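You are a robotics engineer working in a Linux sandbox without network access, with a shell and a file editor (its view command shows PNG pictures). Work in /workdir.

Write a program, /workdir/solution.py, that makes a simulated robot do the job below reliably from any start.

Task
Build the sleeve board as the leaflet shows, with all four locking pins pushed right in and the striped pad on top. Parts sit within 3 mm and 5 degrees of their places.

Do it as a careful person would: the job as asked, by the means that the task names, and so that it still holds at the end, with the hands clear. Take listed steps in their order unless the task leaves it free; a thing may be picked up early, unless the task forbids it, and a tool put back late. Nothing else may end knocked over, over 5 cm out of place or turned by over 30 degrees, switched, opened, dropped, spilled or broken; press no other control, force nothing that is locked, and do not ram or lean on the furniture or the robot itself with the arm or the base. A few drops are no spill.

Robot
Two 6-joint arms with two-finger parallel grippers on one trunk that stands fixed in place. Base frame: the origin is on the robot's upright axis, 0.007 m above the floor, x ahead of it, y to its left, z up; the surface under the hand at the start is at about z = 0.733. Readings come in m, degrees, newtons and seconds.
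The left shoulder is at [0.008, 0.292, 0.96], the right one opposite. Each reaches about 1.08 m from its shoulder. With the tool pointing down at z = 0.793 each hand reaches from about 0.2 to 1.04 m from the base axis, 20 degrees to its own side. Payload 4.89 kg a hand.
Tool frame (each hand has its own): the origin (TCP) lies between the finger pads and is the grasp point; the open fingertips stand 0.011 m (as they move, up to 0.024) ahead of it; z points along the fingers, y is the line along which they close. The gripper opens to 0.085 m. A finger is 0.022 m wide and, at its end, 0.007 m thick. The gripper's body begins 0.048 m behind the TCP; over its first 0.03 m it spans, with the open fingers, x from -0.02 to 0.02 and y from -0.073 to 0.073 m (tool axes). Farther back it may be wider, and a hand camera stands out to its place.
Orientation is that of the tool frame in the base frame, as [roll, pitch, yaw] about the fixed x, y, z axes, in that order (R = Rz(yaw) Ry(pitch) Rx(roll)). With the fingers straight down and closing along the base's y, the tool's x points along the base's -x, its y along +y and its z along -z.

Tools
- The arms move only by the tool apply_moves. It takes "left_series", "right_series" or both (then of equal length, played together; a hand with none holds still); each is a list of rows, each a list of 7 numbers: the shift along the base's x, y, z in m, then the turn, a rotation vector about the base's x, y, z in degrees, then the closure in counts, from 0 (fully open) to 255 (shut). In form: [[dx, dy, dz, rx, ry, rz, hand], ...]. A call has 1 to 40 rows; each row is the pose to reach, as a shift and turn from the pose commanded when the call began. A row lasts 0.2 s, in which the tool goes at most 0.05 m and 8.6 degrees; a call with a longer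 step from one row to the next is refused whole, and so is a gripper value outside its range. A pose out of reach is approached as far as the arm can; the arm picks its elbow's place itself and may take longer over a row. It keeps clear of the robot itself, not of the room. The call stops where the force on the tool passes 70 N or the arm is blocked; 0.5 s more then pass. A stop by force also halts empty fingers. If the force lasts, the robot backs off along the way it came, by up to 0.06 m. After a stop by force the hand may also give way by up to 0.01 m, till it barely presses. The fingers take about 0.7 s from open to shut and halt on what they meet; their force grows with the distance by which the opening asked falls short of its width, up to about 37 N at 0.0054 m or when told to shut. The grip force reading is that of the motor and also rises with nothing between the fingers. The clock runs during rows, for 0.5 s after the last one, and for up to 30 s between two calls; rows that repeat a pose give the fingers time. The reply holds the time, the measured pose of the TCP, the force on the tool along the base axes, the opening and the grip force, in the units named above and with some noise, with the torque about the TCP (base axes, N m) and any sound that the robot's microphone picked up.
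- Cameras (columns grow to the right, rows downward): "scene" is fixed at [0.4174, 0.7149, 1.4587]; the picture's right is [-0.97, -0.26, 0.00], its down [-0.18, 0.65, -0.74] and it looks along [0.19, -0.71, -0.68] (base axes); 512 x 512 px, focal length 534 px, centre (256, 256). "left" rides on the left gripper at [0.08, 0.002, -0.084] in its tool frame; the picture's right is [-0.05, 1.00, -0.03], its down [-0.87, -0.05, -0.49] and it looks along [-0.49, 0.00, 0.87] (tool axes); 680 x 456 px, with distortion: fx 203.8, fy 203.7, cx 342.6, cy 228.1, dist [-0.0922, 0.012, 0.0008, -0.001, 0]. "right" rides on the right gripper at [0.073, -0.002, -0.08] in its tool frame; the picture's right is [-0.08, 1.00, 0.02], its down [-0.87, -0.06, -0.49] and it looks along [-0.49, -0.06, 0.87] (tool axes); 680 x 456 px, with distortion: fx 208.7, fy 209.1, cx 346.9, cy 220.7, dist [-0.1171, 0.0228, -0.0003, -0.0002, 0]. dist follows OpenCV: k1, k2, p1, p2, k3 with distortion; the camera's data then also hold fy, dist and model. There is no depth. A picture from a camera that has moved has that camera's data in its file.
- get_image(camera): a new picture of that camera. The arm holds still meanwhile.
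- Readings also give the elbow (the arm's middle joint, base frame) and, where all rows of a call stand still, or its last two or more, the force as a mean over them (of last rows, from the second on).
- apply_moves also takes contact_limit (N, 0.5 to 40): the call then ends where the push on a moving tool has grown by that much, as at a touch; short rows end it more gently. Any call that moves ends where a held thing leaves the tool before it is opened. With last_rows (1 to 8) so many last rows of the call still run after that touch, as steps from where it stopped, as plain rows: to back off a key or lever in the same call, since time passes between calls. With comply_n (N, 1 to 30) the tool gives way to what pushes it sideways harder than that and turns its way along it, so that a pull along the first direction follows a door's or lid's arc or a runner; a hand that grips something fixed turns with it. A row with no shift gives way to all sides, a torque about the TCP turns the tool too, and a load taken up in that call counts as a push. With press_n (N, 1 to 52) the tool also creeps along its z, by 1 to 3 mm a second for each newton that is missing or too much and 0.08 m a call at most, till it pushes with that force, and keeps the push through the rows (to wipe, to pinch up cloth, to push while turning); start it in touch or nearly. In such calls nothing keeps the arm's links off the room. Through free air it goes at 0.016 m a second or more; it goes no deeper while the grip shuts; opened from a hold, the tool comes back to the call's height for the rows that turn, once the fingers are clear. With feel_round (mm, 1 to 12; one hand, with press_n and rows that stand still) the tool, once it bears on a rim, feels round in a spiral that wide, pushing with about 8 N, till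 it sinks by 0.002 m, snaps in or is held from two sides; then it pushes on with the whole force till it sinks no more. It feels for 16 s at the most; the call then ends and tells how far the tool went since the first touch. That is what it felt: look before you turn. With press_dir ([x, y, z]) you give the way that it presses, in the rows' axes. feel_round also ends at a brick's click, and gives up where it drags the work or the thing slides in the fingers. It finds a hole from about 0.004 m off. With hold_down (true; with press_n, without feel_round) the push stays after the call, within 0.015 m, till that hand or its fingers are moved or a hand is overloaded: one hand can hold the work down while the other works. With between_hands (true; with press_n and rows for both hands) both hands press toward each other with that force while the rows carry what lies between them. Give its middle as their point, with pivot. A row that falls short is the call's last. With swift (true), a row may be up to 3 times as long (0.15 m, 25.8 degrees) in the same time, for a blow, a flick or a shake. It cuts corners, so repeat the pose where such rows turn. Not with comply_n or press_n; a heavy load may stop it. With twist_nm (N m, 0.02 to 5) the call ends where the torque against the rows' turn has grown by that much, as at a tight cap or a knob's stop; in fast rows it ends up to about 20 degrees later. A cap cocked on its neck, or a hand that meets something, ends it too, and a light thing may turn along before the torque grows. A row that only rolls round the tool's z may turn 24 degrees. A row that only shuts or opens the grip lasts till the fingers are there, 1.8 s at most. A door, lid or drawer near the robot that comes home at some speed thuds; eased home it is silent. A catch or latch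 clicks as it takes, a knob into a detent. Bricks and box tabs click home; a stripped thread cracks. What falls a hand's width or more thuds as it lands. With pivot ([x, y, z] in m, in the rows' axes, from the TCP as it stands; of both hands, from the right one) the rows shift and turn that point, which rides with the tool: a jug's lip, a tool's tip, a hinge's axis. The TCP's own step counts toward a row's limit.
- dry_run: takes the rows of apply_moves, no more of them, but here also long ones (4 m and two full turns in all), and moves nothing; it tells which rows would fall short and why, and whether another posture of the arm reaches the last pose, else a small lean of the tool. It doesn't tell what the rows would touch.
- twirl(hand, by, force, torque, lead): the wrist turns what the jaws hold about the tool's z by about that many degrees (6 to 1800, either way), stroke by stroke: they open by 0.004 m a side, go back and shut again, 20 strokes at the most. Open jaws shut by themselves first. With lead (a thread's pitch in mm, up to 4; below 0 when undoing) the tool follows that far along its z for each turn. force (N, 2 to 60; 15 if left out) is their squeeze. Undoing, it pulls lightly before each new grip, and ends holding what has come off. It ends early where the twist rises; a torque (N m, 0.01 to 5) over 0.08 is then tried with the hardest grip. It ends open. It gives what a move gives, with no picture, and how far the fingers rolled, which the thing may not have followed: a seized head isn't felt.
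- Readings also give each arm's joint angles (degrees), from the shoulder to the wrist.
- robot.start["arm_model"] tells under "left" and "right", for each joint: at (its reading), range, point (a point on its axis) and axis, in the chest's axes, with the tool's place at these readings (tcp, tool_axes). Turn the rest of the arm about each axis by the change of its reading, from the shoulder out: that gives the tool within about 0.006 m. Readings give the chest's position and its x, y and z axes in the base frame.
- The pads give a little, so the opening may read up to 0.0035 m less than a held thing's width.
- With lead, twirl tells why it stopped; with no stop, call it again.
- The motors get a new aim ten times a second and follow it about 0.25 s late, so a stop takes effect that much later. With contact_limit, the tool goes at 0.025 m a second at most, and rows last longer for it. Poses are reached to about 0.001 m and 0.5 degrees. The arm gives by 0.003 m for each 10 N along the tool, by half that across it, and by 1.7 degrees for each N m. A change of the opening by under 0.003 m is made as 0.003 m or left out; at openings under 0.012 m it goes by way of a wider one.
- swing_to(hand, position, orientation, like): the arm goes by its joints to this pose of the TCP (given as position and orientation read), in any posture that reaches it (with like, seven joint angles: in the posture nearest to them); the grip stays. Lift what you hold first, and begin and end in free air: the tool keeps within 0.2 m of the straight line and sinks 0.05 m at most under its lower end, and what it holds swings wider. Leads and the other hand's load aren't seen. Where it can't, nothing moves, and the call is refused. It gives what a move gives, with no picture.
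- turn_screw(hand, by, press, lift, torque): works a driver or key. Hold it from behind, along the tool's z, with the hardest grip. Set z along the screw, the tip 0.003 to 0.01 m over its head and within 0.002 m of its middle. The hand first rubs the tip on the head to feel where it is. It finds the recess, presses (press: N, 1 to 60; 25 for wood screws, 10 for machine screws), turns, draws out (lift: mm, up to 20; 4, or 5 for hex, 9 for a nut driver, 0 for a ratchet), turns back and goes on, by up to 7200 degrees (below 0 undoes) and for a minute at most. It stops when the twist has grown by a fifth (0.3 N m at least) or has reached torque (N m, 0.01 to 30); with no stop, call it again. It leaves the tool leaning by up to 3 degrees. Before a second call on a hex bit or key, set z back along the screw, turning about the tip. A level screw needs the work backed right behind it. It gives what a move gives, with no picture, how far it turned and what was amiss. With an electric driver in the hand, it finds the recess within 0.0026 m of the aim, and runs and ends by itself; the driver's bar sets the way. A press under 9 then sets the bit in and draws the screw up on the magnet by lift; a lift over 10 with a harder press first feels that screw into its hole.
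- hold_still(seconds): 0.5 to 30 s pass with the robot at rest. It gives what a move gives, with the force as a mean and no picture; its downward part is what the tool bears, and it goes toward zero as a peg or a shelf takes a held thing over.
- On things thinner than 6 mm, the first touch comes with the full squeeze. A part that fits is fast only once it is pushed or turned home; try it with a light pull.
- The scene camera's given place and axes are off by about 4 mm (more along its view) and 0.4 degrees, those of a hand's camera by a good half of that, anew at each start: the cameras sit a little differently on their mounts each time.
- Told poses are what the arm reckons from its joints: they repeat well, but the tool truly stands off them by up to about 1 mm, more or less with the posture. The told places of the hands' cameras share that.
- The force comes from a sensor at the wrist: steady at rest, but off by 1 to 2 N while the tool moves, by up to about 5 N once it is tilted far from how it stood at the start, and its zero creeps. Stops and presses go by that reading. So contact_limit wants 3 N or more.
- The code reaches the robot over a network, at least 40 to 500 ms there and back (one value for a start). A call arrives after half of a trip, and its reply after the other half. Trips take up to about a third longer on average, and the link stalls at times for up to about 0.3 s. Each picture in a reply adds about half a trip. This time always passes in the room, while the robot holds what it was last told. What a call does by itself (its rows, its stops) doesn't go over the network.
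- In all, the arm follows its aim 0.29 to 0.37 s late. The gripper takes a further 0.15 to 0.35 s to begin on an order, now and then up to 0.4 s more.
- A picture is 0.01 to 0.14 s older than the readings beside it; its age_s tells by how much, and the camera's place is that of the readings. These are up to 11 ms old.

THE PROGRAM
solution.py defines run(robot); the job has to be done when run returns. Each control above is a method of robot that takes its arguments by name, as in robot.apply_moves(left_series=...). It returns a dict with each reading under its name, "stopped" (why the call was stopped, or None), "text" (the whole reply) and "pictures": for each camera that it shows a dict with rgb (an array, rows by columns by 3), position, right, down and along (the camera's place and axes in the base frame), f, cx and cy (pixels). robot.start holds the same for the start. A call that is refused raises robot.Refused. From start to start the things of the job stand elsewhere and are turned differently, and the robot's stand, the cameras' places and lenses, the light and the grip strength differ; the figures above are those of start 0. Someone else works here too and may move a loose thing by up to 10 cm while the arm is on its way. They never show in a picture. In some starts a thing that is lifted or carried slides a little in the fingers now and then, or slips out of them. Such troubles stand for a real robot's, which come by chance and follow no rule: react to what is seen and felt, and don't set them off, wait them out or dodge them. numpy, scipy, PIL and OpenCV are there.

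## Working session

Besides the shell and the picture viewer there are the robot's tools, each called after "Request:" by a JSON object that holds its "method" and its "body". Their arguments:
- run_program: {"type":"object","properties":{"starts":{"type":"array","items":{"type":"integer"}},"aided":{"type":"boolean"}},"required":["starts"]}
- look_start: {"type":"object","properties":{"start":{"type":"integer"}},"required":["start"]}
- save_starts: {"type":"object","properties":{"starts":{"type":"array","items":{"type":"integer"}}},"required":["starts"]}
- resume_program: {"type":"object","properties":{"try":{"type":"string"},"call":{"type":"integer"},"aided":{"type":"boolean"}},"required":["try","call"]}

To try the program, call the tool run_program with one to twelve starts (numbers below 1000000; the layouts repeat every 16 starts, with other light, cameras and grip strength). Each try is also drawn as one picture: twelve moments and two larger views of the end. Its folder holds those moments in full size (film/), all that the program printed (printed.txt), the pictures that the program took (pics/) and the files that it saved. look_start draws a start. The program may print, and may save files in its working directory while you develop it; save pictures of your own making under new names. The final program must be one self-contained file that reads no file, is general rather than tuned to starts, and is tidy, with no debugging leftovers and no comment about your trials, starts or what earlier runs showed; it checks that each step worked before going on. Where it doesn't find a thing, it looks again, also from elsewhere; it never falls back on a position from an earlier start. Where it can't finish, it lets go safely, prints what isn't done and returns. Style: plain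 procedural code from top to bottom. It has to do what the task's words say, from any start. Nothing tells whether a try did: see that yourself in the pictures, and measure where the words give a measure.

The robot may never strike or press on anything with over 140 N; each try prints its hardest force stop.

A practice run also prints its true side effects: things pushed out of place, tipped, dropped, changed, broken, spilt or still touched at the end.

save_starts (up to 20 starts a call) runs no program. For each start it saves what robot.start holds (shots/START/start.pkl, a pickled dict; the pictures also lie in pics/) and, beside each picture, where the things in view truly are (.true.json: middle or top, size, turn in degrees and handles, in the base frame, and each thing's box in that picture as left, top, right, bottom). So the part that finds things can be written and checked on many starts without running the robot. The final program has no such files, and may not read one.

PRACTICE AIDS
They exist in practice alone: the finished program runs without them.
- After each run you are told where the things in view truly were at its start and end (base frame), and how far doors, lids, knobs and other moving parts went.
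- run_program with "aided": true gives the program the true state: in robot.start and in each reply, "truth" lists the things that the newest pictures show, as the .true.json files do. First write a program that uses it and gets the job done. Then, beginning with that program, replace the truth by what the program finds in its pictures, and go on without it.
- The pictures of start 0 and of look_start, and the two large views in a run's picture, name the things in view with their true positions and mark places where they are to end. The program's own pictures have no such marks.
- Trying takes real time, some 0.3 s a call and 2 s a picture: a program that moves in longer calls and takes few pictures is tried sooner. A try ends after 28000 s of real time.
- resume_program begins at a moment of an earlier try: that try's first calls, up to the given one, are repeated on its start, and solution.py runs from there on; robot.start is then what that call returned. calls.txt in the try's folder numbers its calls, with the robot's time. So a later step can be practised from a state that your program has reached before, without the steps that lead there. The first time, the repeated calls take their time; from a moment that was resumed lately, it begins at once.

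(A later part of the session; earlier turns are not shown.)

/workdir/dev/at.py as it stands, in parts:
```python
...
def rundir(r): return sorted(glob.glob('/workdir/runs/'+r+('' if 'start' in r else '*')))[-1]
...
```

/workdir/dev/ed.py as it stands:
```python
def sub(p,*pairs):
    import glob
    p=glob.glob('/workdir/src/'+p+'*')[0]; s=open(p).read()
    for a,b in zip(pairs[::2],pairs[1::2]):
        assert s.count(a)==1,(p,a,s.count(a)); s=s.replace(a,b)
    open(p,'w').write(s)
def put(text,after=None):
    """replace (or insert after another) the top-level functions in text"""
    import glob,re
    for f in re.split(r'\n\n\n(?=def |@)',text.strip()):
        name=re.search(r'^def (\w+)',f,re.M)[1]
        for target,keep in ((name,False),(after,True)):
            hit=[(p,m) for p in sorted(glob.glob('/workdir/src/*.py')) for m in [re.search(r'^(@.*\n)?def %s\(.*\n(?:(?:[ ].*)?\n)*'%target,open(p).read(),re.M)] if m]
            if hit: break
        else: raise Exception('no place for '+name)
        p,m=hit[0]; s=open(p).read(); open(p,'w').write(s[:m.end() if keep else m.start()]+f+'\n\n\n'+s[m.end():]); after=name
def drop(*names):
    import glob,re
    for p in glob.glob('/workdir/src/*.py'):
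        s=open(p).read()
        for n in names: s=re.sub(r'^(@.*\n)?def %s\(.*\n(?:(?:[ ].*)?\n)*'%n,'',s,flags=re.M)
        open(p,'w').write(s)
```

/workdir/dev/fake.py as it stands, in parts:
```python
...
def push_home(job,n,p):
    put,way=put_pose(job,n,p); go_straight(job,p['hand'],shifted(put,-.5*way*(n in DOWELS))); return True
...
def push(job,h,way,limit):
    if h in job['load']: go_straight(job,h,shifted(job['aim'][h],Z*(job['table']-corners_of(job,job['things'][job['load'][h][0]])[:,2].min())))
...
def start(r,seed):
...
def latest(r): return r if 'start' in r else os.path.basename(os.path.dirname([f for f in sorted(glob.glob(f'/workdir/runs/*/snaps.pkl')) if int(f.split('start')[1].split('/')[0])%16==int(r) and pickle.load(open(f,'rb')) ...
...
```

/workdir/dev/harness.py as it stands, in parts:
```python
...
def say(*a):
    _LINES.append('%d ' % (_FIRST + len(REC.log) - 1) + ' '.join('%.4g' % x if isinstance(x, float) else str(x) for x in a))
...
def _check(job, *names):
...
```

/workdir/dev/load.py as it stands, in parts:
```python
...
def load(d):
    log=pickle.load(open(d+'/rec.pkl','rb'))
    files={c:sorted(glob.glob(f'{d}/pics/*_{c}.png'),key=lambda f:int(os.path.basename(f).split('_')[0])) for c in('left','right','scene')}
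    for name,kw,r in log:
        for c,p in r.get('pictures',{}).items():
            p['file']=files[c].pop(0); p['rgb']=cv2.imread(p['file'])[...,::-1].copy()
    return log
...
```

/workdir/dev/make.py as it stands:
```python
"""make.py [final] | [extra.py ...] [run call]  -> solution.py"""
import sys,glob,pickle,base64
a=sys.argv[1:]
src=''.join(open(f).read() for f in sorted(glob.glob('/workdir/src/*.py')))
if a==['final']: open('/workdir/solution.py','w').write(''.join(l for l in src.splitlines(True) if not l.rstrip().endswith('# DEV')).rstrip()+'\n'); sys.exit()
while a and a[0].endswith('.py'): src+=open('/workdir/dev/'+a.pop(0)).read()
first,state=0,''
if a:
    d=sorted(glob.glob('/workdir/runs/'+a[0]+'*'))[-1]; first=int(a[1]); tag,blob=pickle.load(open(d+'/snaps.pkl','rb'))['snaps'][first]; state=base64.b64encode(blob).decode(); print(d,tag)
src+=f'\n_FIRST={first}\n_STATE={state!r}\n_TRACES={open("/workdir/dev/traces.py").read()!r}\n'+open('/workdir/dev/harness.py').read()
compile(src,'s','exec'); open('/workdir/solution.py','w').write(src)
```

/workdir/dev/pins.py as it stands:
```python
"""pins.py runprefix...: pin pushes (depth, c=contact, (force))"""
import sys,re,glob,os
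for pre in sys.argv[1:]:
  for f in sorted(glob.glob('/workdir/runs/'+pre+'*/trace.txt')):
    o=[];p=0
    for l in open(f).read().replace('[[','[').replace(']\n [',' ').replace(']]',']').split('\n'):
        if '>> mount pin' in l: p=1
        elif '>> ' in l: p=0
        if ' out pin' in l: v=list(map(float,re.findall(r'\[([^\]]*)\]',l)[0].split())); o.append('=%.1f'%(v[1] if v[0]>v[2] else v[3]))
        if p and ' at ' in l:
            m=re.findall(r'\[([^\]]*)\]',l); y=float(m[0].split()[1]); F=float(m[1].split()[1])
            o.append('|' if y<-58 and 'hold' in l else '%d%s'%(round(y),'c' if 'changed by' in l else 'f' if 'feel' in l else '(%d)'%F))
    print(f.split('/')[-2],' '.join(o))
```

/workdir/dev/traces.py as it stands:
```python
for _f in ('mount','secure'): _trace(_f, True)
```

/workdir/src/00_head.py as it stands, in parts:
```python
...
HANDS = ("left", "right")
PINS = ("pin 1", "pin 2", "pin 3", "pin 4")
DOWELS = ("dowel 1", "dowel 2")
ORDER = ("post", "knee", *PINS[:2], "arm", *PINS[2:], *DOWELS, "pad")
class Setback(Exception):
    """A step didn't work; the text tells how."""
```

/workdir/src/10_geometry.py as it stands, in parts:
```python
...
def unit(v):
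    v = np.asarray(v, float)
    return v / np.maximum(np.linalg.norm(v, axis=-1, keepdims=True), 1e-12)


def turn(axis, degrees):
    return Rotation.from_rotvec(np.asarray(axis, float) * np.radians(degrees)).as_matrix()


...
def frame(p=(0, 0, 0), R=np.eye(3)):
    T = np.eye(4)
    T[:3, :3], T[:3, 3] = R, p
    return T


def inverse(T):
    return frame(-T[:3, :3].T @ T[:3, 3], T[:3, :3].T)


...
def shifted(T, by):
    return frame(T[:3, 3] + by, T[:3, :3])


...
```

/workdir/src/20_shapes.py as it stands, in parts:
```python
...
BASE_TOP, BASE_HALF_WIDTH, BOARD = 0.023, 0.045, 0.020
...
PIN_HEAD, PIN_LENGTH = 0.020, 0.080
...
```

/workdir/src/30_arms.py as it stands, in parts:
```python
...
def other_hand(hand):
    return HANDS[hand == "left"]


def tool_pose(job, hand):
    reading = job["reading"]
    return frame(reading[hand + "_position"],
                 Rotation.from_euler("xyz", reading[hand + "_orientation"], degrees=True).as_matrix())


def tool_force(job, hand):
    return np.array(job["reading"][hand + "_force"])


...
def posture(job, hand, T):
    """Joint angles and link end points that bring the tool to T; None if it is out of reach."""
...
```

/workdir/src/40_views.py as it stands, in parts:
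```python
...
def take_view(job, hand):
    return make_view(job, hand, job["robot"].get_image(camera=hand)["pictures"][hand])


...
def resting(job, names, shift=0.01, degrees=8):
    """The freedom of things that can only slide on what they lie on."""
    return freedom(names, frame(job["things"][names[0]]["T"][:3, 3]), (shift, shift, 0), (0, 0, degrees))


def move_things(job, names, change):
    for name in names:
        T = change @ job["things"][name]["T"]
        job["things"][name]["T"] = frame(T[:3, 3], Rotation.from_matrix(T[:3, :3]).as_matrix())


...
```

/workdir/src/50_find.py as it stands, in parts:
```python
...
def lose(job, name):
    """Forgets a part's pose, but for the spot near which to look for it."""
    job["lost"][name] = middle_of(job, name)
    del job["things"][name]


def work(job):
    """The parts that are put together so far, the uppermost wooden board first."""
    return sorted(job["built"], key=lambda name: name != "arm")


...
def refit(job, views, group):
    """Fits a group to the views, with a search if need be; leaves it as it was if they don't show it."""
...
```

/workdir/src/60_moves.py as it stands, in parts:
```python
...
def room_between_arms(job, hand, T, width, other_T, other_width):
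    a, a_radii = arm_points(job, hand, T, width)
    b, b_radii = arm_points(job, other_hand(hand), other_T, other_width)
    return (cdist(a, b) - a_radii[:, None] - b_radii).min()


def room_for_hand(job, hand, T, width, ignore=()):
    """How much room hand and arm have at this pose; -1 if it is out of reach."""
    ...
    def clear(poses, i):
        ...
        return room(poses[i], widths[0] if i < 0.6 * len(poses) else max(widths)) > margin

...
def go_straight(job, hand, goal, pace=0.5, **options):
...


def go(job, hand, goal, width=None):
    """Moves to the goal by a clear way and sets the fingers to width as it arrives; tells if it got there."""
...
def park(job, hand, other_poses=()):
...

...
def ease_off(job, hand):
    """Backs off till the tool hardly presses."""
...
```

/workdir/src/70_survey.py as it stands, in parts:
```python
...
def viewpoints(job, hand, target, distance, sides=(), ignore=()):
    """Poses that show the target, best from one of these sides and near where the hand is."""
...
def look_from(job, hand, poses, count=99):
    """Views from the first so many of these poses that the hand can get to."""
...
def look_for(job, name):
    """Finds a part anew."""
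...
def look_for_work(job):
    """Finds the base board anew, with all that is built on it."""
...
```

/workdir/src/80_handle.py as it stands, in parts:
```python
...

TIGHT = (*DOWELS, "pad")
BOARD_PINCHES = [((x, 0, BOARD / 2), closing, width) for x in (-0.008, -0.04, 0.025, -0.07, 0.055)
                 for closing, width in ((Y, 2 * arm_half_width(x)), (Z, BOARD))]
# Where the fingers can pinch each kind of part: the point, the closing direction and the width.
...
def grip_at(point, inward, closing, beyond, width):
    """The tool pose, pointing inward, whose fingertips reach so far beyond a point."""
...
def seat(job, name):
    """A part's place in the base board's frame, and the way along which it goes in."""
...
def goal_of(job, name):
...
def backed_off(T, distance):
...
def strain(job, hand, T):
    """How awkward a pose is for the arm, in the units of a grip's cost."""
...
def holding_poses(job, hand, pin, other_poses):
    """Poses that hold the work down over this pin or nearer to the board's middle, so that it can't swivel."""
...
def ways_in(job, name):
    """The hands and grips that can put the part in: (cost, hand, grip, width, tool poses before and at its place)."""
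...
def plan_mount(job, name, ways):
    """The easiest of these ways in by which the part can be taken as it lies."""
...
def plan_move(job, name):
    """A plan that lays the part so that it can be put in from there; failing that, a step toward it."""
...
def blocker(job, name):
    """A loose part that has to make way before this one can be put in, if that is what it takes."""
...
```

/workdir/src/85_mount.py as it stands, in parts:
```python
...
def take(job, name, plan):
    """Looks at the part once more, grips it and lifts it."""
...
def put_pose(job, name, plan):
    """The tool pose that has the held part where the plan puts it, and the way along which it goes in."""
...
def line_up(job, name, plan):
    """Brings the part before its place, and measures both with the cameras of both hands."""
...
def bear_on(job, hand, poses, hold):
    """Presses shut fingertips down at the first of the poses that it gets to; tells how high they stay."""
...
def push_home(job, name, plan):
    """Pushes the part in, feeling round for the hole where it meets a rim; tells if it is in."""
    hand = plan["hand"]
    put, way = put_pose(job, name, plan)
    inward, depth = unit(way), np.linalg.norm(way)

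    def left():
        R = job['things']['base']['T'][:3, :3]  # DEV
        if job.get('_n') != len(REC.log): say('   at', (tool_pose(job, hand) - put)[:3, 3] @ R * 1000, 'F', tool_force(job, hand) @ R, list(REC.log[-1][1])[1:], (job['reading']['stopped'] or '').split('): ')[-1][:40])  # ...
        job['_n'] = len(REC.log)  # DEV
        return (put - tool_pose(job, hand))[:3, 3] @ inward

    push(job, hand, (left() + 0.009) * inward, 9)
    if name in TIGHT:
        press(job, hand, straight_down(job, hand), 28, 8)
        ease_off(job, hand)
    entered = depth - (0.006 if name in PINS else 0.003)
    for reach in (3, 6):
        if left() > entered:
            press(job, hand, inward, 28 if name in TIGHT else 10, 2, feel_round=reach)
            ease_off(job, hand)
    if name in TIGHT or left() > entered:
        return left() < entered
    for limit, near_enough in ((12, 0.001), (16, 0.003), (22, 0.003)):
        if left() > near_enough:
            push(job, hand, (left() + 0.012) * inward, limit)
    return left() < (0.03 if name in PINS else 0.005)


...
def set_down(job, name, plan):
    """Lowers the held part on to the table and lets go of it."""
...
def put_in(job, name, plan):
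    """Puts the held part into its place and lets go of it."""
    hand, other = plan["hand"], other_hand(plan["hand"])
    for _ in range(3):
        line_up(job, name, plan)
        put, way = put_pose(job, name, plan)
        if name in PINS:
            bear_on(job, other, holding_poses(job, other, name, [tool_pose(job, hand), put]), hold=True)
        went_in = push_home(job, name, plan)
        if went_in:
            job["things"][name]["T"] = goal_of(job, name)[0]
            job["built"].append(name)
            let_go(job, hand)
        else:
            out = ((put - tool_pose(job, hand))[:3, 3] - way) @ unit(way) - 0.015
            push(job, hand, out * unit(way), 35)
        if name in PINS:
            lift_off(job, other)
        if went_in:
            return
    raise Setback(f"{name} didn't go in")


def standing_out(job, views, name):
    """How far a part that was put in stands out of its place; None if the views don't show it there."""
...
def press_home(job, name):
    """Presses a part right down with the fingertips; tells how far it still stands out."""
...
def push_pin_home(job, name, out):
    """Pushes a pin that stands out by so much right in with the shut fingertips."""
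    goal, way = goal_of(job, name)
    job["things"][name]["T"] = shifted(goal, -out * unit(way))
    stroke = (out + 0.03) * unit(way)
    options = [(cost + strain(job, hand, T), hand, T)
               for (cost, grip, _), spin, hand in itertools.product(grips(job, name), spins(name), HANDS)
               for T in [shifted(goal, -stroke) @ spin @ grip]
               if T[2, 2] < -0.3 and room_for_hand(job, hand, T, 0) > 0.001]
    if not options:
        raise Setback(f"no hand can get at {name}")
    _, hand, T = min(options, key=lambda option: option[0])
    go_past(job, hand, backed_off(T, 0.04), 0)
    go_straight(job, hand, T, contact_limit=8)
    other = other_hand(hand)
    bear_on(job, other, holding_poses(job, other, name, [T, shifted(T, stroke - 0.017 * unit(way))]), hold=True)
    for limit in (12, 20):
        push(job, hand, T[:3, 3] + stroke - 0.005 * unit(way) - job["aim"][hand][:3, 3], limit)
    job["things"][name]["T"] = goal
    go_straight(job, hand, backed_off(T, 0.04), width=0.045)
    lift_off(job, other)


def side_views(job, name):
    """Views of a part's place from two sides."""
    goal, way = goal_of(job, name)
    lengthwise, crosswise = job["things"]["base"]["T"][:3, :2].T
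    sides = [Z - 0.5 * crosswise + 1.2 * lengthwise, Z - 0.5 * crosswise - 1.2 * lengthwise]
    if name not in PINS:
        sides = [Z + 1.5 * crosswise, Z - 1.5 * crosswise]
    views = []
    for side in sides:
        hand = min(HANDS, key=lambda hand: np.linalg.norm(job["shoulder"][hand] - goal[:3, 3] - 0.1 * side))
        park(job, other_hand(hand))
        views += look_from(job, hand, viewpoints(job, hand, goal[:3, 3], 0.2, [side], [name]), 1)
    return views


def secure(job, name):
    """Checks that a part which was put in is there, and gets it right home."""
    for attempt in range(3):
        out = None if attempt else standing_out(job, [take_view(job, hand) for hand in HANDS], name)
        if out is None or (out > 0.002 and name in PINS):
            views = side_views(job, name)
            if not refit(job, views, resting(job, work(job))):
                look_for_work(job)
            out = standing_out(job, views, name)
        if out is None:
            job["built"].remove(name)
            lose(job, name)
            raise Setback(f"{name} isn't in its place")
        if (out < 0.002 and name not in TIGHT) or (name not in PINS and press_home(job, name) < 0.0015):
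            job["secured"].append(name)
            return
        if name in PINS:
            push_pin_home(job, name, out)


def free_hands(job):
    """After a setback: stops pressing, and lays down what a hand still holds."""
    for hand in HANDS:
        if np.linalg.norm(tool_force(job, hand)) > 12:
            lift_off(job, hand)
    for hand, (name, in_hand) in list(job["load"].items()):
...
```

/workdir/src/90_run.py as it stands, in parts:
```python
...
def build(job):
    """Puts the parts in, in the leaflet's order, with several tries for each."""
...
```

```bash
cd /workdir/dev && export OPENBLAS_NUM_THREADS=1 && python3 - <<'E'
from at import *
d=rundir('022'); L=pickle.load(open(d+'/rec.pkl','rb'))
for i,(n,k,x) in enumerate(L):
    if 'left_position' in x and 131<=i+122<=156: print(i+122,x['left_position'],x['left_orientation'],x['left_width'],x['left_grasp_force'],x['left_ft_torque'],x['left_force'])
E
ls ../runs/022_start11 ../runs/022_start11/film
```

```text
131 [0.4682, -0.011, 0.7742] [179.8, 15.0, 173.0] 0.0 66.9 [-0.14, 0.0, -0.03] [0.0, 0.8, 0.4]
132 [0.4709, -0.0112, 0.7745] [179.8, 15.0, 173.0] 0.0 66.6 [-0.13, 0.02, -0.02] [0.1, 0.7, 0.6]
133 [0.4721, -0.0113, 0.7741] [179.8, 15.0, 173.0] 0.0 81.7 [-0.14, 0.04, -0.03] [-0.6, 0.7, 0.5]
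134 [0.4732, -0.0116, 0.774] [179.7, 14.7, 173.0] 0.0 81.4 [-0.07, 0.02, 0.01] [-6.0, 1.8, 1.0]
135 [0.4738, -0.0115, 0.7738] [179.8, 14.5, 173.0] 0.0 82.0 [-0.06, 0.11, 0.0] [-8.0, 1.1, 1.5]
136 [0.4752, -0.0115, 0.774] [179.7, 14.4, 173.0] 0.0 81.5 [-0.04, 0.16, 0.0] [-11.1, 2.5, 1.9]
137 [0.4766, -0.0118, 0.7734] [179.8, 14.2, 172.9] 0.0 82.0 [-0.05, 0.2, 0.01] [-14.5, 2.9, 2.0]
138 [0.4782, -0.0119, 0.7734] [179.9, 14.2, 172.9] 0.0 81.7 [-0.08, 0.25, -0.01] [-14.5, 3.0, 2.1]
139 [0.4804, -0.012, 0.773] [179.9, 14.1, 172.9] 0.0 82.0 [-0.13, 0.3, -0.02] [-15.2, 3.4, 1.1]
140 [0.4811, -0.0122, 0.7728] [179.9, 14.0, 172.9] 0.0 81.2 [-0.11, 0.29, -0.03] [-16.8, 2.6, 1.2]
141 [0.4833, -0.012, 0.773] [179.8, 13.9, 172.9] 0.0 81.4 [-0.06, 0.33, 0.01] [-17.0, 3.1, 0.2]
142 [0.4842, -0.0123, 0.7726] [179.8, 13.8, 172.9] 0.0 82.5 [-0.04, 0.4, 0.0] [-19.2, 2.8, 0.5]
143 [0.4854, -0.0124, 0.7726] [179.8, 13.7, 172.9] 0.0 81.4 [-0.1, 0.37, -0.03] [-21.3, 4.2, 0.9]
144 [0.4869, -0.0129, 0.7722] [179.8, 13.6, 172.9] 0.0 81.9 [-0.12, 0.41, -0.03] [-23.0, 3.6, 1.6]
145 [0.4889, -0.013, 0.7716] [179.8, 13.5, 172.8] 0.0 81.4 [-0.09, 0.42, -0.03] [-24.5, 3.8, 1.9]
146 [0.4908, -0.0132, 0.7719] [179.8, 13.6, 172.8] 0.0 82.2 [-0.08, 0.42, -0.02] [-21.9, 3.8, 0.3]
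147 [0.4936, -0.0135, 0.7721] [179.8, 13.6, 172.8] 0.0 81.4 [-0.03, 0.42, -0.02] [-21.9, 3.5, 0.5]
148 [0.495, -0.0138, 0.7721] [179.8, 13.6, 172.8] 0.0 81.6 [-0.06, 0.42, 0.0] [-24.1, 4.3, 2.0]
149 [0.4965, -0.0141, 0.7722] [179.8, 13.4, 172.8] 0.0 81.3 [-0.09, 0.45, -0.04] [-24.9, 3.3, 0.1]
150 [0.4986, -0.0139, 0.7716] [179.8, 13.6, 172.8] 0.0 81.7 [-0.15, 0.43, -0.05] [-23.7, 4.1, 1.0]
151 [0.5005, -0.0138, 0.7711] [179.8, 13.5, 172.8] 0.0 81.8 [-0.1, 0.42, -0.03] [-23.8, 3.2, 0.8]
152 [0.5034, -0.0144, 0.7707] [179.7, 13.5, 172.8] 0.0 81.5 [-0.05, 0.39, -0.01] [-23.3, 4.4, 0.5]
153 [0.5035, -0.0144, 0.7708] [179.7, 13.2, 172.8] 0.0 81.0 [-0.07, 0.5, -0.02] [-26.2, 4.1, 0.6]
154 [0.4956, -0.0137, 0.7729] [179.9, 14.5, 172.9] 0.0 80.7 [-0.09, 0.24, -0.05] [-6.9, 0.3, 0.7]
155 [0.4512, -0.0081, 0.8125] [179.7, 15.0, 172.9] 0.0456 0.3 [-0.13, 0.09, -0.03] [0.7, 0.9, 0.3]
156 [0.4517, -0.0082, 0.8121] [179.7, 15.0, 172.9] 0.0452 0.1 [-0.14, 0.06, -0.03] [0.6, 0.9, 0.1]
../runs/022_start11:
calls.txt
film
film.png
pics
printed.txt
rec.pkl
snaps.pkl
solution.py
trace.txt

../runs/022_start11/film:
00_0s.png
01_20s.png
02_40s.png
03_76s.png
04_97s.png
05_146s.png
06_189s.png
07_224s.png
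08_269s.png
09_319s.png
10_377s.png
11_426s.png
```

View /workdir/runs/022_start11/film.png

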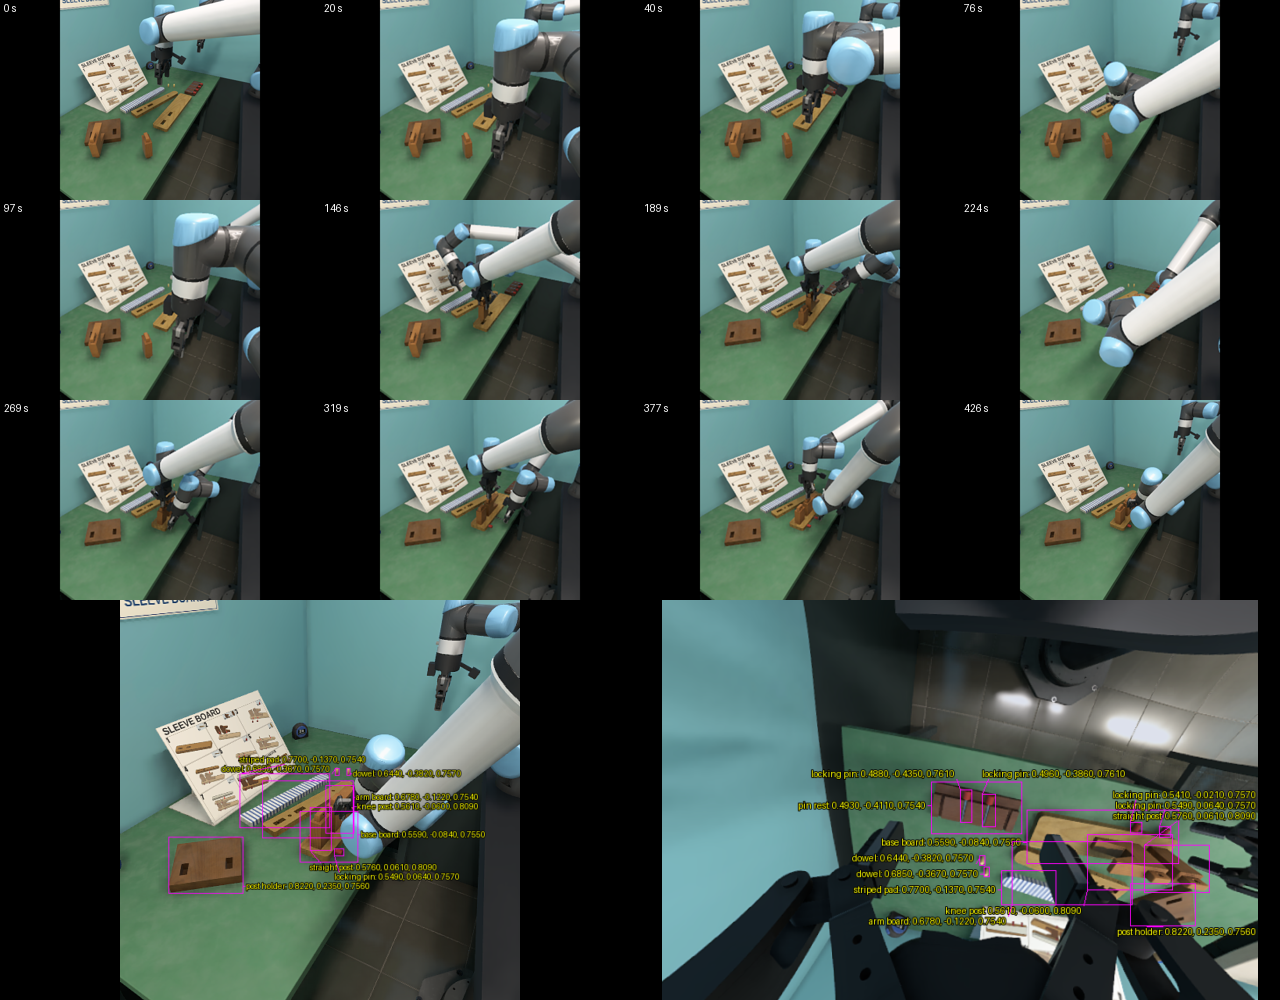

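```bash
cd /workdir
cd dev && python3 - <<'E'
from ed import *
put('''
def bracing_poses(job, hand, pin, other_poses):
    """Poses that set the fingertips against the work's far side, in line with this pin; the best first."""
    base, s = job["things"]["base"]["T"], job["scale"]
    x, y, z = seat(job, pin)[0][:3, 3]
    spots = [(0, -y - PIN_HEAD * s, z)] + [(15, 0.016 * s, BASE_TOP * s + 0.011)] * (pin in PINS[:2])
    options = []
    for (cost, y, z), lean, aside, flip in itertools.product(spots, (0, 10, 20), range(-45, 46, 15), (1, -1)):
        R = turn(Y, aside) @ turn(X, -lean)
        T = base @ grip_at((x, y, z) + R @ (0, 0.011, 0), R @ -Z, flip * R @ X, 0, BRACE_WIDTH)
        if posture(job, hand, T):
            options.append((cost + strain(job, hand, T), T))
    return (T for _, T in sorted(options, key=lambda option: option[0])
            if all(room_between_arms(job, hand, T, BRACE_WIDTH, pose, 0.03) > 0.02 for pose in other_poses)
            and room_for_hand(job, hand, shifted(T, 0.003 * base[:3, 1]), BRACE_WIDTH) > 0.002)
''',after='holding_poses')
sub('80','TIGHT = (*DOWELS, "pad")\n','TIGHT = (*DOWELS, "pad")\nBRACE_WIDTH = 0.014\n')
put('''
def brace(job, hand, pin, other_poses):
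    """Braces the work for a hard push on this pin, from behind if it can; tells how hard that may be."""
    way = goal_of(job, pin)[1]
    for T in itertools.islice(bracing_poses(job, hand, pin, other_poses), 8):
        behind = shifted(T, 0.003 * unit(way))
        if go(job, hand, backed_off(behind, 0.03), BRACE_WIDTH) and not go_straight(job, hand, behind, contact_limit=5):
            go_straight(job, hand, T)
            say('   brace', hand, tool_force(job, hand), (inverse(job['things']['base']['T']) @ T)[:3, 2:].T.ravel() * 100)  # DEV
            return 40
    bear_on(job, hand, holding_poses(job, hand, pin, other_poses), hold=True)
    return 20


def lift_off(job, hand, aside=0):
    ease_off(job, hand)
    go_straight(job, hand, shifted(job["aim"][hand], 0.03 * Z + aside))
''',after='bear_on')
sub('85','''    for limit, near_enough in ((12, 0.001), (16, 0.003), (22, 0.003)):
        if left() > near_enough:
            push(job, hand, (left() + 0.012) * inward, limit)
    return''','''    for limit, near_enough in ((12, 0.001), (15, 0.003)):
        if left() > near_enough:
            push(job, hand, (left() + 0.012) * inward, limit)
    if left() > 0.003:
        limit = 22
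        if name in PINS:
            lift_off(job, other_hand(hand))
            limit = brace(job, other_hand(hand), name, [tool_pose(job, hand), put])
        push(job, hand, (left() + 0.012) * inward, limit)
        left()  # DEV
        ease_off(job, hand)
    return''',
'''        if name in PINS:
            lift_off(job, other)
        if went_in:''','''        if name in PINS:
            lift_off(job, other, 0.006 * unit(way))
        if went_in:''',
'''    bear_on(job, other, holding_poses(job, other, name, [T, shifted(T, stroke - 0.017 * unit(way))]), hold=True)
    for limit in (12, 20):
        push(job, hand, T[:3, 3] + stroke - 0.005 * unit(way) - job["aim"][hand][:3, 3], limit)
    job["things"][name]["T"] = goal
    go_straight(job, hand, backed_off(T, 0.04), width=0.045)
    lift_off(job, other)''','''    push(job, hand, stroke - 0.003 * unit(way), brace(job, other, name, [T, shifted(T, stroke - 0.017 * unit(way))]))
    say('   pushed', (tool_pose(job, hand) - T)[:3, 3] @ unit(way) * 1000 - out * 1000 - 13, tool_force(job, hand), tool_force(job, other))  # DEV
    job["things"][name]["T"] = goal
    ease_off(job, hand)
    go_straight(job, hand, backed_off(T, 0.04), width=0.045)
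    lift_off(job, other, 0.006 * unit(way))''')
E
cat > brace.py <<'E'
"""which layouts have bracing poses"""
from fake import *
import fake
def ph(job,n,p):
    if n in PINS:
        put,way=put_pose(job,n,p); h=p['hand']; go_straight(job,h,shifted(put,-.75*way)); M.lift_off(job,other_hand(h))
        notes.append('%s>%d'%(n[-1],M.brace(job,other_hand(h),n,[tool_pose(job,h),put])))
    return push_home(job,n,p)
M.push_home=ph
seen=set()
def so(job,v,n):
    if n in PINS and (id(job),n) not in seen and (setattr(so,'c',getattr(so,'c',0)+1) or so.c%3): return .005
    return 0
M.standing_out=so
_b=M.brace
def br(job,h,n,o):
    r=_b(job,h,n,o)
    if not job['load']: notes.append('(%d)'%r)
    return r
M.brace=br
for r in sys.argv[1:]:
    notes.clear(); job=start(latest(r),0); t0=time.time(); M.build(job); print(r,len(job['secured']),'%ds'%(time.time()-t0),' '.join(n for n in notes if ':' not in n)[:200],flush=True)
E
export OPENBLAS_NUM_THREADS=1; (python3 brace.py 0 1 2 3 4 5 6 7 > /tmp/a 2>&1 &  python3 brace.py 8 9 10 11 12 13 14 15 > /tmp/b 2>&1; wait); cat /tmp/a /tmp/b
```

```text
0 10 22s 1>40 (40) 2>40 (40) 3>40 (40) 4>40 (40)
1 10 23s 1>40 (40) 2>20 (40) 3>40 (40) 4>40 (40)
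2 10 26s noside knee 1>40 (20) 2>40 (40) the right hand found no way 3>40 (40) 4>40 (40)
3 10 25s 1>40 (40) 2>40 (40) 3>40 (40) 4>40 (40)
4 10 27s 1>20 (20) 2>40 (20) 3>40 (40) 4>40 (40)
5 10 37s 1>40 (40) 2>40 (40) 3>40 (40) 4>40 (40)
6 10 29s 1>40 (40) 2>40 (40) 3>40 (40) 4>40 (40)
7 10 29s 1>40 (40) 2>40 (40) 3>40 (40) 4>40 (40)
8 10 29s 1>40 (40) 2>40 (40) 3>40 (40) 4>40 (40)
9 10 24s 1>40 (40) 2>40 (40) 3>40 (40) 4>40 (40)
10 10 28s 1>40 (40) 2>40 (40) 3>40 (40) 4>40 (40)
11 10 27s 1>40 (40) 2>40 (40) 3>40 (40) 4>40 (40)
12 10 23s 1>40 (40) 2>40 (40) 3>40 (40) 4>40 (40)
13 10 24s 1>40 (40) 2>40 (40) 3>40 (40) 4>40 (40)
14 10 26s 1>40 (40) 2>40 (40) 3>40 (40) 4>40 (40)
15 10 23s 1>20 (20) 2>20 (40) 3>40 (40) 4>40 (40)
```

```bash
cd /workdir/dev && cat > brace2.py <<'E'
import sys; args=sys.argv[1:]; sys.argv[1:]=[]
from brace import *
_b2=M.brace
def br2(job,hand,pin,o):
    r=_b2(job,hand,pin,o)
    if r<40:
        base, s = job["things"]["base"]["T"], job["scale"]
        x, y, z = seat(job, pin)[0][:3, 3]
        print(pin,hand,bool(job['load']),'n',len(list(bracing_poses(job,hand,pin,o))))
        for cost,y,z in [(0, -y - PIN_HEAD * s, z),(15, 0.016 * s, BASE_TOP * s + 0.011)]:
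          rows=[]
          for lean, aside, flip in itertools.product((0, 10, 20,30,40), range(-60, 61, 15), (1, -1)):
            R = turn(Y, aside) @ turn(X, -lean)
            T = base @ grip_at((x, y, z) + R @ (0, 0.011, 0), R @ -Z, flip * R @ X, 0, BRACE_WIDTH)
            if posture(job, hand, T): rows.append((lean,aside,flip,int(1000*min(room_between_arms(job, hand, T, BRACE_WIDTH, p, 0.03) for p in o)),int(1000*room_for_hand(job, hand, shifted(T, 0.003 * base[:3, 1]), BRACE_WIDTH))))
          print('  ',cost,len(rows),sorted(rows,key=lambda r:-min(r[3]-20,r[4]-2))[:4])
    return r
M.brace=br2
for r in args:
    notes.clear(); job=start(latest(r),0); M.ORDER=ORDER[:4]; print(r); M.build(job)
E
export OPENBLAS_NUM_THREADS=1; (python3 brace2.py 1 2 > /tmp/a 2>&1 &  python3 brace2.py 4 15 > /tmp/b 2>&1; wait); cat /tmp/a /tmp/b
```

```text
1
pin 2 left True n 0
   0 81 [(20, 15, 1, 29, 1), (30, 0, -1, 34, 1), (10, -30, 1, 36, 0), (20, -15, -1, 18, 1)]
   15 82 [(20, 15, 1, 19, 0), (20, -30, 1, 37, -3), (20, -30, -1, 21, -3), (30, -15, 1, 54, -3)]
2
pin 1 right False n 0
   0 13 [(0, 15, 1, 30, -4), (0, 30, -1, 18, -9), (0, 15, -1, 8, -3), (0, 30, 1, 38, -12)]
   15 18 [(10, 15, 1, 30, 0), (0, 30, 1, 17, -7), (0, 30, -1, 11, -7), (10, 30, -1, 15, -7)]
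4
pin 1 right True n 0
   0 10 [(10, 45, 1, 59, -1), (10, 60, 1, 85, -9), (0, 30, 1, 22, -10), (0, 45, 1, 48, -11)]
   15 15 [(0, 30, 1, 13, -6), (0, 45, -1, 15, -6), (10, 30, 1, 24, -7), (10, 30, -1, 13, -7)]
pin 1 right False n 0
   0 10 [(10, 45, 1, 71, -1), (10, 60, 1, 94, -9), (0, 30, 1, 36, -10), (0, 30, -1, 18, -11)]
   15 15 [(0, 30, 1, 17, -6), (0, 45, -1, 21, -6), (0, 30, -1, 11, -6), (10, 30, 1, 33, -7)]
pin 2 right False n 0
   0 19 [(10, 30, 1, 54, -1), (0, 15, 1, 33, -2), (10, 60, -1, 68, -2), (20, 60, 1, 108, -3)]
   15 20 [(10, 15, 1, 28, 1), (10, 45, -1, 40, -3), (20, 30, -1, 30, -3), (20, 45, -1, 49, -4)]
15
pin 1 left True n 0
   0 58 [(20, -60, 1, 64, -3), (20, -60, -1, 64, -3), (20, 0, -1, 19, -3), (0, -60, 1, 65, -4)]
   15 71 [(10, -30, 1, 25, 0), (20, -15, 1, 36, 0), (20, 15, 1, 32, 0), (10, -45, 1, 45, -2)]
pin 1 right False n 1
   0 44 [(20, 0, 1, 74, -3), (20, 0, -1, 31, -3), (20, 60, 1, 109, -3), (20, 60, -1, 90, -3)]
   15 48 [(20, 0, 1, 51, 2), (10, 0, 1, 32, 1), (10, 15, 1, 29, 0), (20, 15, 1, 50, 0)]
pin 2 left True n 0
   0 48 [(10, 15, 1, 30, 1), (20, 15, 1, 35, 0), (20, -15, -1, 20, -2), (20, 0, -1, 19, -2)]
   15 63 [(20, 15, 1, 34, 0), (20, -30, 1, 39, -3), (20, -30, -1, 22, -3), (30, -15, -1, 25, -3)]
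```

```bash
cd /workdir/dev && python3 - <<'E'
from ed import *
sub('80','''    spots = [(0, -y - PIN_HEAD * s, z)] + [(15, 0.016 * s, BASE_TOP * s + 0.011)] * (pin in PINS[:2])
''','''    spots = [(0, -y - PIN_HEAD * s, z)]
    if pin in PINS[:2]:
        spots += [(1500 * up, 0.016 * s, BASE_TOP * s + up) for up in (0.011, 0.018, 0.025)]
''')
E
export OPENBLAS_NUM_THREADS=1; (python3 brace2.py 1 2 > /tmp/a 2>&1 &  python3 brace2.py 4 15 > /tmp/b 2>&1; wait); cat /tmp/a /tmp/b; cd ..; python3 dev/make.py
```

```text
1
2
pin 1 right False n 0
   0 13 [(0, 15, 1, 30, -4), (0, 30, -1, 18, -9), (0, 15, -1, 8, -3), (0, 30, 1, 38, -12)]
   15 18 [(10, 15, 1, 30, 0), (0, 30, 1, 17, -7), (0, 30, -1, 11, -7), (10, 30, -1, 15, -7)]
4
pin 1 right True n 0
   0 10 [(10, 45, 1, 59, -1), (10, 60, 1, 85, -9), (0, 30, 1, 22, -10), (0, 45, 1, 48, -11)]
   15 15 [(0, 30, 1, 13, -6), (0, 45, -1, 15, -6), (10, 30, 1, 24, -7), (10, 30, -1, 13, -7)]
pin 1 right False n 0
   0 10 [(10, 45, 1, 71, -1), (10, 60, 1, 94, -9), (0, 30, 1, 36, -10), (0, 30, -1, 18, -11)]
   15 15 [(0, 30, 1, 17, -6), (0, 45, -1, 21, -6), (0, 30, -1, 11, -6), (10, 30, 1, 33, -7)]
pin 2 right False n 3
   0 19 [(10, 30, 1, 54, -1), (0, 15, 1, 33, -2), (10, 60, -1, 68, -2), (20, 60, 1, 108, -3)]
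   15 20 [(10, 15, 1, 28, 1), (10, 45, -1, 40, -3), (20, 30, -1, 30, -3), (20, 45, -1, 49, -4)]
15
```

Request:
{"method": "run_program", "body": {"starts": [11,1,4,5], "aided": true}}

```text
start 11: the program ran to its end; ended at 863 s after 327 calls; force stops 0; side effects: none; picture: runs/023_start11/film.png
truly, at the start (base frame, m): base board middle [0.541, -0.083, 0.755], turned -97.0 degrees; straight post middle [0.549, 0.28, 0.806], turned -48.0 degrees; knee post middle [0.773, 0.333, 0.809], turned -63.0 degrees; arm board middle [0.672, -0.12, 0.754], turned -114.0 degrees; locking pin middle [0.502, -0.334, 0.761], turned -98.0 degrees; locking pin middle [0.495, -0.384, 0.761], turned -98.0 degrees; locking pin middle [0.489, -0.434, 0.761], turned -98.0 degrees; locking pin middle [0.482, -0.483, 0.761], turned -98.0 degrees; dowel middle [0.644, -0.382, 0.757], turned 164.0 degrees; dowel middle [0.685, -0.367, 0.757], turned -47.0 degrees; striped pad middle [0.77, -0.137, 0.754], turned -110.0 degrees; pin rest middle [0.493, -0.409, 0.754], turned -98.0 degrees; post holder middle [0.822, 0.235, 0.756], turned -56.0 degrees
truly, at the end (base frame, m): base board middle [0.541, -0.081, 0.755], turned -95.0 degrees; straight post middle [0.554, 0.063, 0.809], turned -95.0 degrees; knee post middle [0.543, -0.057, 0.809], turned -96.0 degrees; arm board middle [0.541, -0.081, 0.862], turned -95.0 degrees; locking pin middle [0.529, 0.065, 0.757], turned -95.0 degrees; locking pin middle [0.545, 0.064, 0.862], turned -95.0 degrees; locking pin middle [0.539, -0.021, 0.861], turned -96.0 degrees; locking pin middle [0.522, -0.019, 0.756], turned -95.0 degrees; striped pad middle [0.54, -0.081, 0.882], turned -95.0 degrees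; pin rest middle [0.493, -0.411, 0.754], turned -99.0 degrees
the sleeve board is built
real 1258 s, cpu 90 s

start 1: the program ran to its end; ended at 691 s after 296 calls; force stops 0; side effects: none; picture: runs/023_start1/film.png
truly, at the start (base frame, m): base board middle [0.473, 0.058, 0.761], turned -106.0 degrees; straight post middle [0.452, 0.304, 0.809], turned -112.0 degrees; knee post middle [0.814, 0.333, 0.765], turned -107.0 degrees; arm board middle [0.682, 0.036, 0.759], turned -96.0 degrees; locking pin middle [0.412, -0.221, 0.766], turned -63.0 degrees; locking pin middle [0.433, -0.264, 0.766], turned -63.0 degrees; locking pin middle [0.455, -0.307, 0.766], turned -63.0 degrees; locking pin middle [0.477, -0.35, 0.766], turned -63.0 degrees; dowel middle [0.673, -0.302, 0.762], turned 60.0 degrees; dowel middle [0.618, -0.228, 0.762], turned 172.0 degrees; striped pad middle [0.614, 0.116, 0.759], turned -94.0 degrees; pin rest middle [0.445, -0.285, 0.759], turned -63.0 degrees; post holder middle [0.581, 0.484, 0.762], turned -107.0 degrees; sleeve board leaflet middle [0.874, 0.004, 0.876], turned -99.0 degrees; tape measure middle [0.882, -0.463, 0.783], turned -131.0 degrees
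truly, at the end (base frame, m): base board middle [0.479, 0.055, 0.761], turned -105.0 degrees; straight post middle [0.517, 0.19, 0.813], turned -105.0 degrees; knee post middle [0.485, 0.078, 0.813], turned -106.0 degrees; arm board middle [0.479, 0.056, 0.863], turned -106.0 degrees; locking pin middle [0.493, 0.197, 0.763], turned -105.0 degrees; locking pin middle [0.488, 0.113, 0.864], turned -105.0 degrees; locking pin middle [0.508, 0.193, 0.863], turned -105.0 degrees; locking pin middle [0.471, 0.118, 0.762], turned -105.0 degrees; striped pad middle [0.479, 0.055, 0.883], turned -105.0 degrees; pin rest middle [0.447, -0.284, 0.759], turned -61.0 degrees; post holder middle [0.581, 0.484, 0.762], turned -107.0 degrees
the sleeve board is built
real 1014 s, cpu 81 s

start 4: the program ran to its end; ended at 776 s after 322 calls; force stops 0; side effects: none; picture: runs/023_start4/film.png
truly, at the start (base frame, m): base board middle [0.751, 0.05, 0.749], turned -87.0 degrees; straight post middle [0.653, 0.352, 0.799], turned 9.0 degrees; knee post middle [0.944, 0.522, 0.793], turned 99.0 degrees; arm board middle [0.865, 0.078, 0.747], turned -92.0 degrees; locking pin middle [0.767, -0.201, 0.754], turned -127.0 degrees; locking pin middle [0.737, -0.241, 0.754], turned -127.0 degrees; locking pin middle [0.707, -0.28, 0.754], turned -127.0 degrees; locking pin middle [0.677, -0.32, 0.754], turned -127.0 degrees; dowel middle [0.863, -0.283, 0.75], turned 173.0 degrees; dowel middle [0.806, -0.434, 0.75], turned -40.0 degrees; striped pad middle [0.985, -0.051, 0.747], turned -79.0 degrees; pin rest middle [0.723, -0.261, 0.747], turned -127.0 degrees
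truly, at the end (base frame, m): base board middle [0.753, 0.049, 0.749], turned -87.0 degrees; straight post middle [0.746, 0.195, 0.803], turned -87.0 degrees; knee post middle [0.751, 0.074, 0.803], turned -88.0 degrees; arm board middle [0.752, 0.05, 0.855], turned -88.0 degrees; locking pin middle [0.72, 0.193, 0.751], turned -87.0 degrees; locking pin middle [0.725, 0.108, 0.75], turned -87.0 degrees; locking pin middle [0.742, 0.11, 0.855], turned -87.0 degrees; locking pin middle [0.737, 0.194, 0.855], turned -87.0 degrees; striped pad middle [0.751, 0.05, 0.875], turned -87.0 degrees
the sleeve board is built
real 1017 s, cpu 102 s

start 5: the program ran to its end; ended at 631 s after 279 calls; force stops 0; side effects: none; picture: runs/023_start5/film.png
truly, at the start (base frame, m): base board middle [0.407, 0.06, 0.749], turned -92.0 degrees; straight post middle [0.335, 0.337, 0.797], turned 104.0 degrees; knee post middle [0.584, 0.325, 0.753], turned 58.0 degrees; arm board middle [0.528, 0.076, 0.748], turned -89.0 degrees; locking pin middle [0.49, -0.24, 0.754], turned -43.0 degrees; locking pin middle [0.525, -0.272, 0.754], turned -43.0 degrees; locking pin middle [0.56, -0.304, 0.754], turned -43.0 degrees; locking pin middle [0.596, -0.337, 0.754], turned -43.0 degrees; dowel middle [0.326, -0.224, 0.75], turned -9.0 degrees; dowel middle [0.297, 0.027, 0.75], turned 27.0 degrees; striped pad middle [0.616, 0.045, 0.748], turned -84.0 degrees; pin rest middle [0.543, -0.287, 0.748], turned -43.0 degrees; sleeve board leaflet middle [0.805, 0.114, 0.874], turned -88.0 degrees; post holder middle [0.48, 0.444, 0.75], turned -106.0 degrees; tape measure middle [0.905, -0.414, 0.774], turned -72.0 degrees
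truly, at the end (base frame, m): base board middle [0.407, 0.06, 0.749], turned -92.0 degrees; straight post middle [0.412, 0.199, 0.801], turned 88.0 degrees; knee post middle [0.408, 0.083, 0.801], turned -92.0 degrees; arm board middle [0.407, 0.061, 0.851], turned -92.0 degrees; locking pin middle [0.388, 0.2, 0.751], turned -92.0 degrees; locking pin middle [0.404, 0.199, 0.851], turned -92.0 degrees; locking pin middle [0.402, 0.118, 0.85], turned -92.0 degrees; locking pin middle [0.385, 0.119, 0.751], turned -92.0 degrees; striped pad middle [0.407, 0.061, 0.87], turned -92.0 degrees; post holder middle [0.48, 0.444, 0.75], turned -106.0 degrees; pin rest middle [0.544, -0.288, 0.748], turned -43.0 degrees
the sleeve board is built
real 880 s, cpu 85 s
```

```bash
cd /workdir; python3 dev/pins.py 023; grep -h "SETBACK\|brace\|pushed" runs/023*/trace.txt | cut -c1-150; ls runs/023_start1 ; ls runs/023_start1/pics | head -5; du -sh runs; df -h . | tail -1
```

```text
023_start1 | -54c -47f -4c -3c -3(-1) 4(-20) 1(-6) =-0.9 | -53c -44f -1c =-0.2 | -45c -1c =-0.2 | -34c -31c 0c =-0.1
023_start11 | -54c -51(-3) -48c -47c -50(-2) 7(-20) 3(-5) =-0.2 | -53c -52c -50c -52(-4) 7(-20) 3(-6) =-1.1 | -32c -30c -28c -30(-6) 6(-24) 2(-8) =-0.3 | -53c -52c -49c -51(-4) 6(-21) 2(-6) =1.3
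023_start4 | -51c 1c =-0.8 | -1c =0.4 | 2c =-0.3 | -46c 2c =-0.3
023_start5 | 0c =-0.0 | 0c =0.1 | 0c =-0.3 | 1c =-0.1
111    brace left [0.5 0.7 0.2] [ 47.  -34.2 -81.4 -14.9   3.4   5.7]
111    brace left [5.6 0.1 1.8] [ -0.  -34.2 -94.  -14.5   3.5   5.3]
144    brace left [ 7.2 -0.5  0.5] [-25.5 -17.4 -95.1  -5.4   6.    3.4]
195    brace left [8.  0.6 1.5] [ 47.  -34.2 -81.4 -15.4   4.8  13.4]
234    brace left [ 7.4 -1.7  1.5] [ -0.  -34.2 -94.   -6.    4.6  13.7]
calls.txt
film
film.png
pics
printed.txt
rec.pkl
snaps.pkl
solution.py
trace.txt
000_left.json
000_left.png
000_right.json
000_right.png
000_scene.json
955M	runs
/dev/vda        252G  2.5G   79G   4% /
```

```bash
cd /workdir/dev && export OPENBLAS_NUM_THREADS=1 && cat > jumps.py <<'E'
"""things that moved with no hand near"""
import sys,glob,pickle,numpy as np
for pre in sys.argv[1:]:
  for f in sorted(glob.glob('/workdir/runs/'+pre+'*/rec.pkl')):
    L=pickle.load(open(f,'rb')); seen={}; o=[]; grasped=[]
    for i,(n,k,x) in enumerate(L):
        for h in ('left','right'):
            if h+'_width' in x and x[h+'_grasp_force']>20 and x[h+'_width']>.004: grasped.append(np.array(x[h+'_position']))
        for t in x.get('truth',[]):
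            nm=t['name']; c=np.array(t['centre'])
            if nm in('locking pin','dowel'):
                S=seen.setdefault(nm,[])
                if not any(np.linalg.norm(c-p)<.012 for p in S):
                    if len(S)>=(4 if nm[0]=='l' else 2) and not any(np.linalg.norm(c-g)<.05 for g in grasped): o.append((i,nm,c.round(3).tolist()))
                    S.append(c)
                continue
            if nm in seen and np.linalg.norm(c-seen[nm])>.012 and not any(np.linalg.norm(c-g)<.06 for g in grasped): o.append((i,nm,((c-seen[nm])*1000).round().tolist()))
            seen[nm]=c
    ev=[(i,(x.get('stopped') or '')[-30:]) for i,(n,k,x) in enumerate(L) if 'left the' in (x.get('stopped') or '')]
    print(f.split('/')[-2],o[:5],ev)
E
python3 jumps.py 017 018 019 020 021 023
```

```text
017_start0 [(69, 'striped pad', [-61.0, 13.0, -31.0])] [(69, 'd pose is now the measured one')]
018_start0 [] []
018_start2 [(57, 'knee post', [0.0, 0.0, 30.0]), (58, 'knee post', [20.0, -9.0, 32.0]), (123, 'base board', [-65.0, -21.0, 0.0]), (137, 'base board', [-37.0, -4.0, 0.0])] []
018_start5 [] []
018_start8 [] []
019_start10 [] []
019_start12 [(233, 'dowel', [0.742, -0.299, 0.751]), (272, 'dowel', [0.681, -0.351, 0.751]), (273, 'dowel', [0.648, -0.39, 0.751])] [(233, 'd pose is now the measured one')]
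019_start2 [(58, 'knee post', [1.0, 0.0, 29.0]), (59, 'knee post', [19.0, -8.0, 34.0])] []
019_start4 [] []
019_start7 [] []
020_start1 [(63, 'knee post', [1.0, 0.0, 30.0])] []
020_start3 [(62, 'knee post', [-1.0, 0.0, 30.0]), (63, 'knee post', [-7.0, 33.0, 29.0]), (67, 'knee post', [0.0, 1.0, -15.0])] []
020_start6 [(61, 'knee post', [1.0, 0.0, 30.0])] []
020_start9 [] []
021_start11 [(137, 'locking pin', [0.555, 0.064, 0.757]), (171, 'locking pin', [0.549, -0.023, 0.756]), (248, 'locking pin', [0.568, 0.062, 0.757])] []
021_start13 [(216, 'dowel', [0.776, -0.2, 0.753])] [(216, 'd pose is now the measured one')]
021_start14 [(61, 'knee post', [0.0, 0.0, 30.0]), (62, 'knee post', [14.0, 12.0, 32.0]), (66, 'knee post', [-1.0, 0.0, -15.0])] []
021_start15 [] []
023_start1 [(63, 'knee post', [0.0, 0.0, 29.0])] []
023_start11 [] []
023_start4 [(273, 'striped pad', [0.0, 0.0, 30.0])] []
023_start5 [(64, 'knee post', [0.0, 0.0, 31.0]), (65, 'knee post', [20.0, 16.0, 28.0]), (69, 'knee post', [-2.0, 0.0, -16.0])] []
```

```bash
cd /workdir/dev && python3 - <<'E'
from ed import *
sub('85','''        push(job, hand, (left() + 0.012) * inward, limit)
        left()  # DEV''','''        push(job, hand, (left() + 0.016) * inward, limit)
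        left()  # DEV''')
put('''
def side_views(job, name):
    """Views of a part's place from two sides, a little different each time."""
    spot = goal_of(job, name)[0][:3, 3]
    sides = np.array([(1.2, -0.5, 1), (-1.2, -0.5, 1)] if name in PINS else [(0, 1.5, 1), (0, -1.5, 1)])
    views = []
    for side in (sides + job["chance"].uniform(-0.3, 0.3, (2, 3))) @ job["things"]["base"]["T"][:3, :3].T:
        for hand in sorted(HANDS, key=lambda hand: np.linalg.norm(job["shoulder"][hand] - spot - 0.1 * side)):
            park(job, other_hand(hand))
            seen = look_from(job, hand, viewpoints(job, hand, spot, 0.2, [side], [name]), 1)
            views += seen
            if seen:
                break
    return views


def secure(job, name):
    """Checks that a part which was put in is there, and gets it right home."""
    for attempt in range(4):
        out = None if attempt else standing_out(job, [take_view(job, hand) for hand in HANDS], name)
        if out is None or out > 0.002:
            views = side_views(job, name)
            if not refit(job, views, resting(job, [other for other in work(job) if other != name])):
                look_for_work(job)
            out = standing_out(job, views, name)
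        if out is None:
            job["built"].remove(name)
            lose(job, name)
            look_for(job, name)
            raise Setback(f"{name} isn't in its place")
        if name not in PINS and (out > 0.002 or name in TIGHT):
            out = press_home(job, name)
        if out < 0.002:
            job["secured"].append(name)
            return
        if name in PINS:
            push_pin_home(job, name, out)
        elif out > (0.009 if name in TIGHT else 0.004):
            job["built"].remove(name)
            move_things(job, [name], frame(out * Z))
            raise Setback(f"{name} sits on the rim of its place")


def mount(job, name):
    """One try at a part: puts it in, or else lays it or what is in its way so that the next try can."""
    if name not in job["things"]:
        goal, way = goal_of(job, name)
        if name in job["lost"] and np.linalg.norm(np.cross(job["lost"][name] - goal[:3, 3], unit(way))) < 0.01:
            job["things"][name] = dict(kind=name.split()[0], T=goal)
            job["built"].append(name)
            return
        look_for(job, name)
    plan = plan_mount(job, name, ways_in(job, name))
    if plan:
        say('  plan', plan['hand'], plan['grip'][:3, 2]); _check(job, name)  # DEV
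        take(job, name, plan)
        put_in(job, name, plan)
        return
    for moved in filter(None, (blocker(job, name), name)):
        plan = plan_move(job, moved)
        if plan:
            say('  move', moved, plan['hand'], plan['grip'][:3, 2], plan['spot'][:3, 3] * 1000); _check(job, moved)  # DEV
            take(job, moved, plan)
            line_up(job, moved, plan)
            set_down(job, moved, plan)
            return
    lose(job, name)
    raise Setback(f"no hand can take {name}")
''')
E
```

```text
(no output)
```

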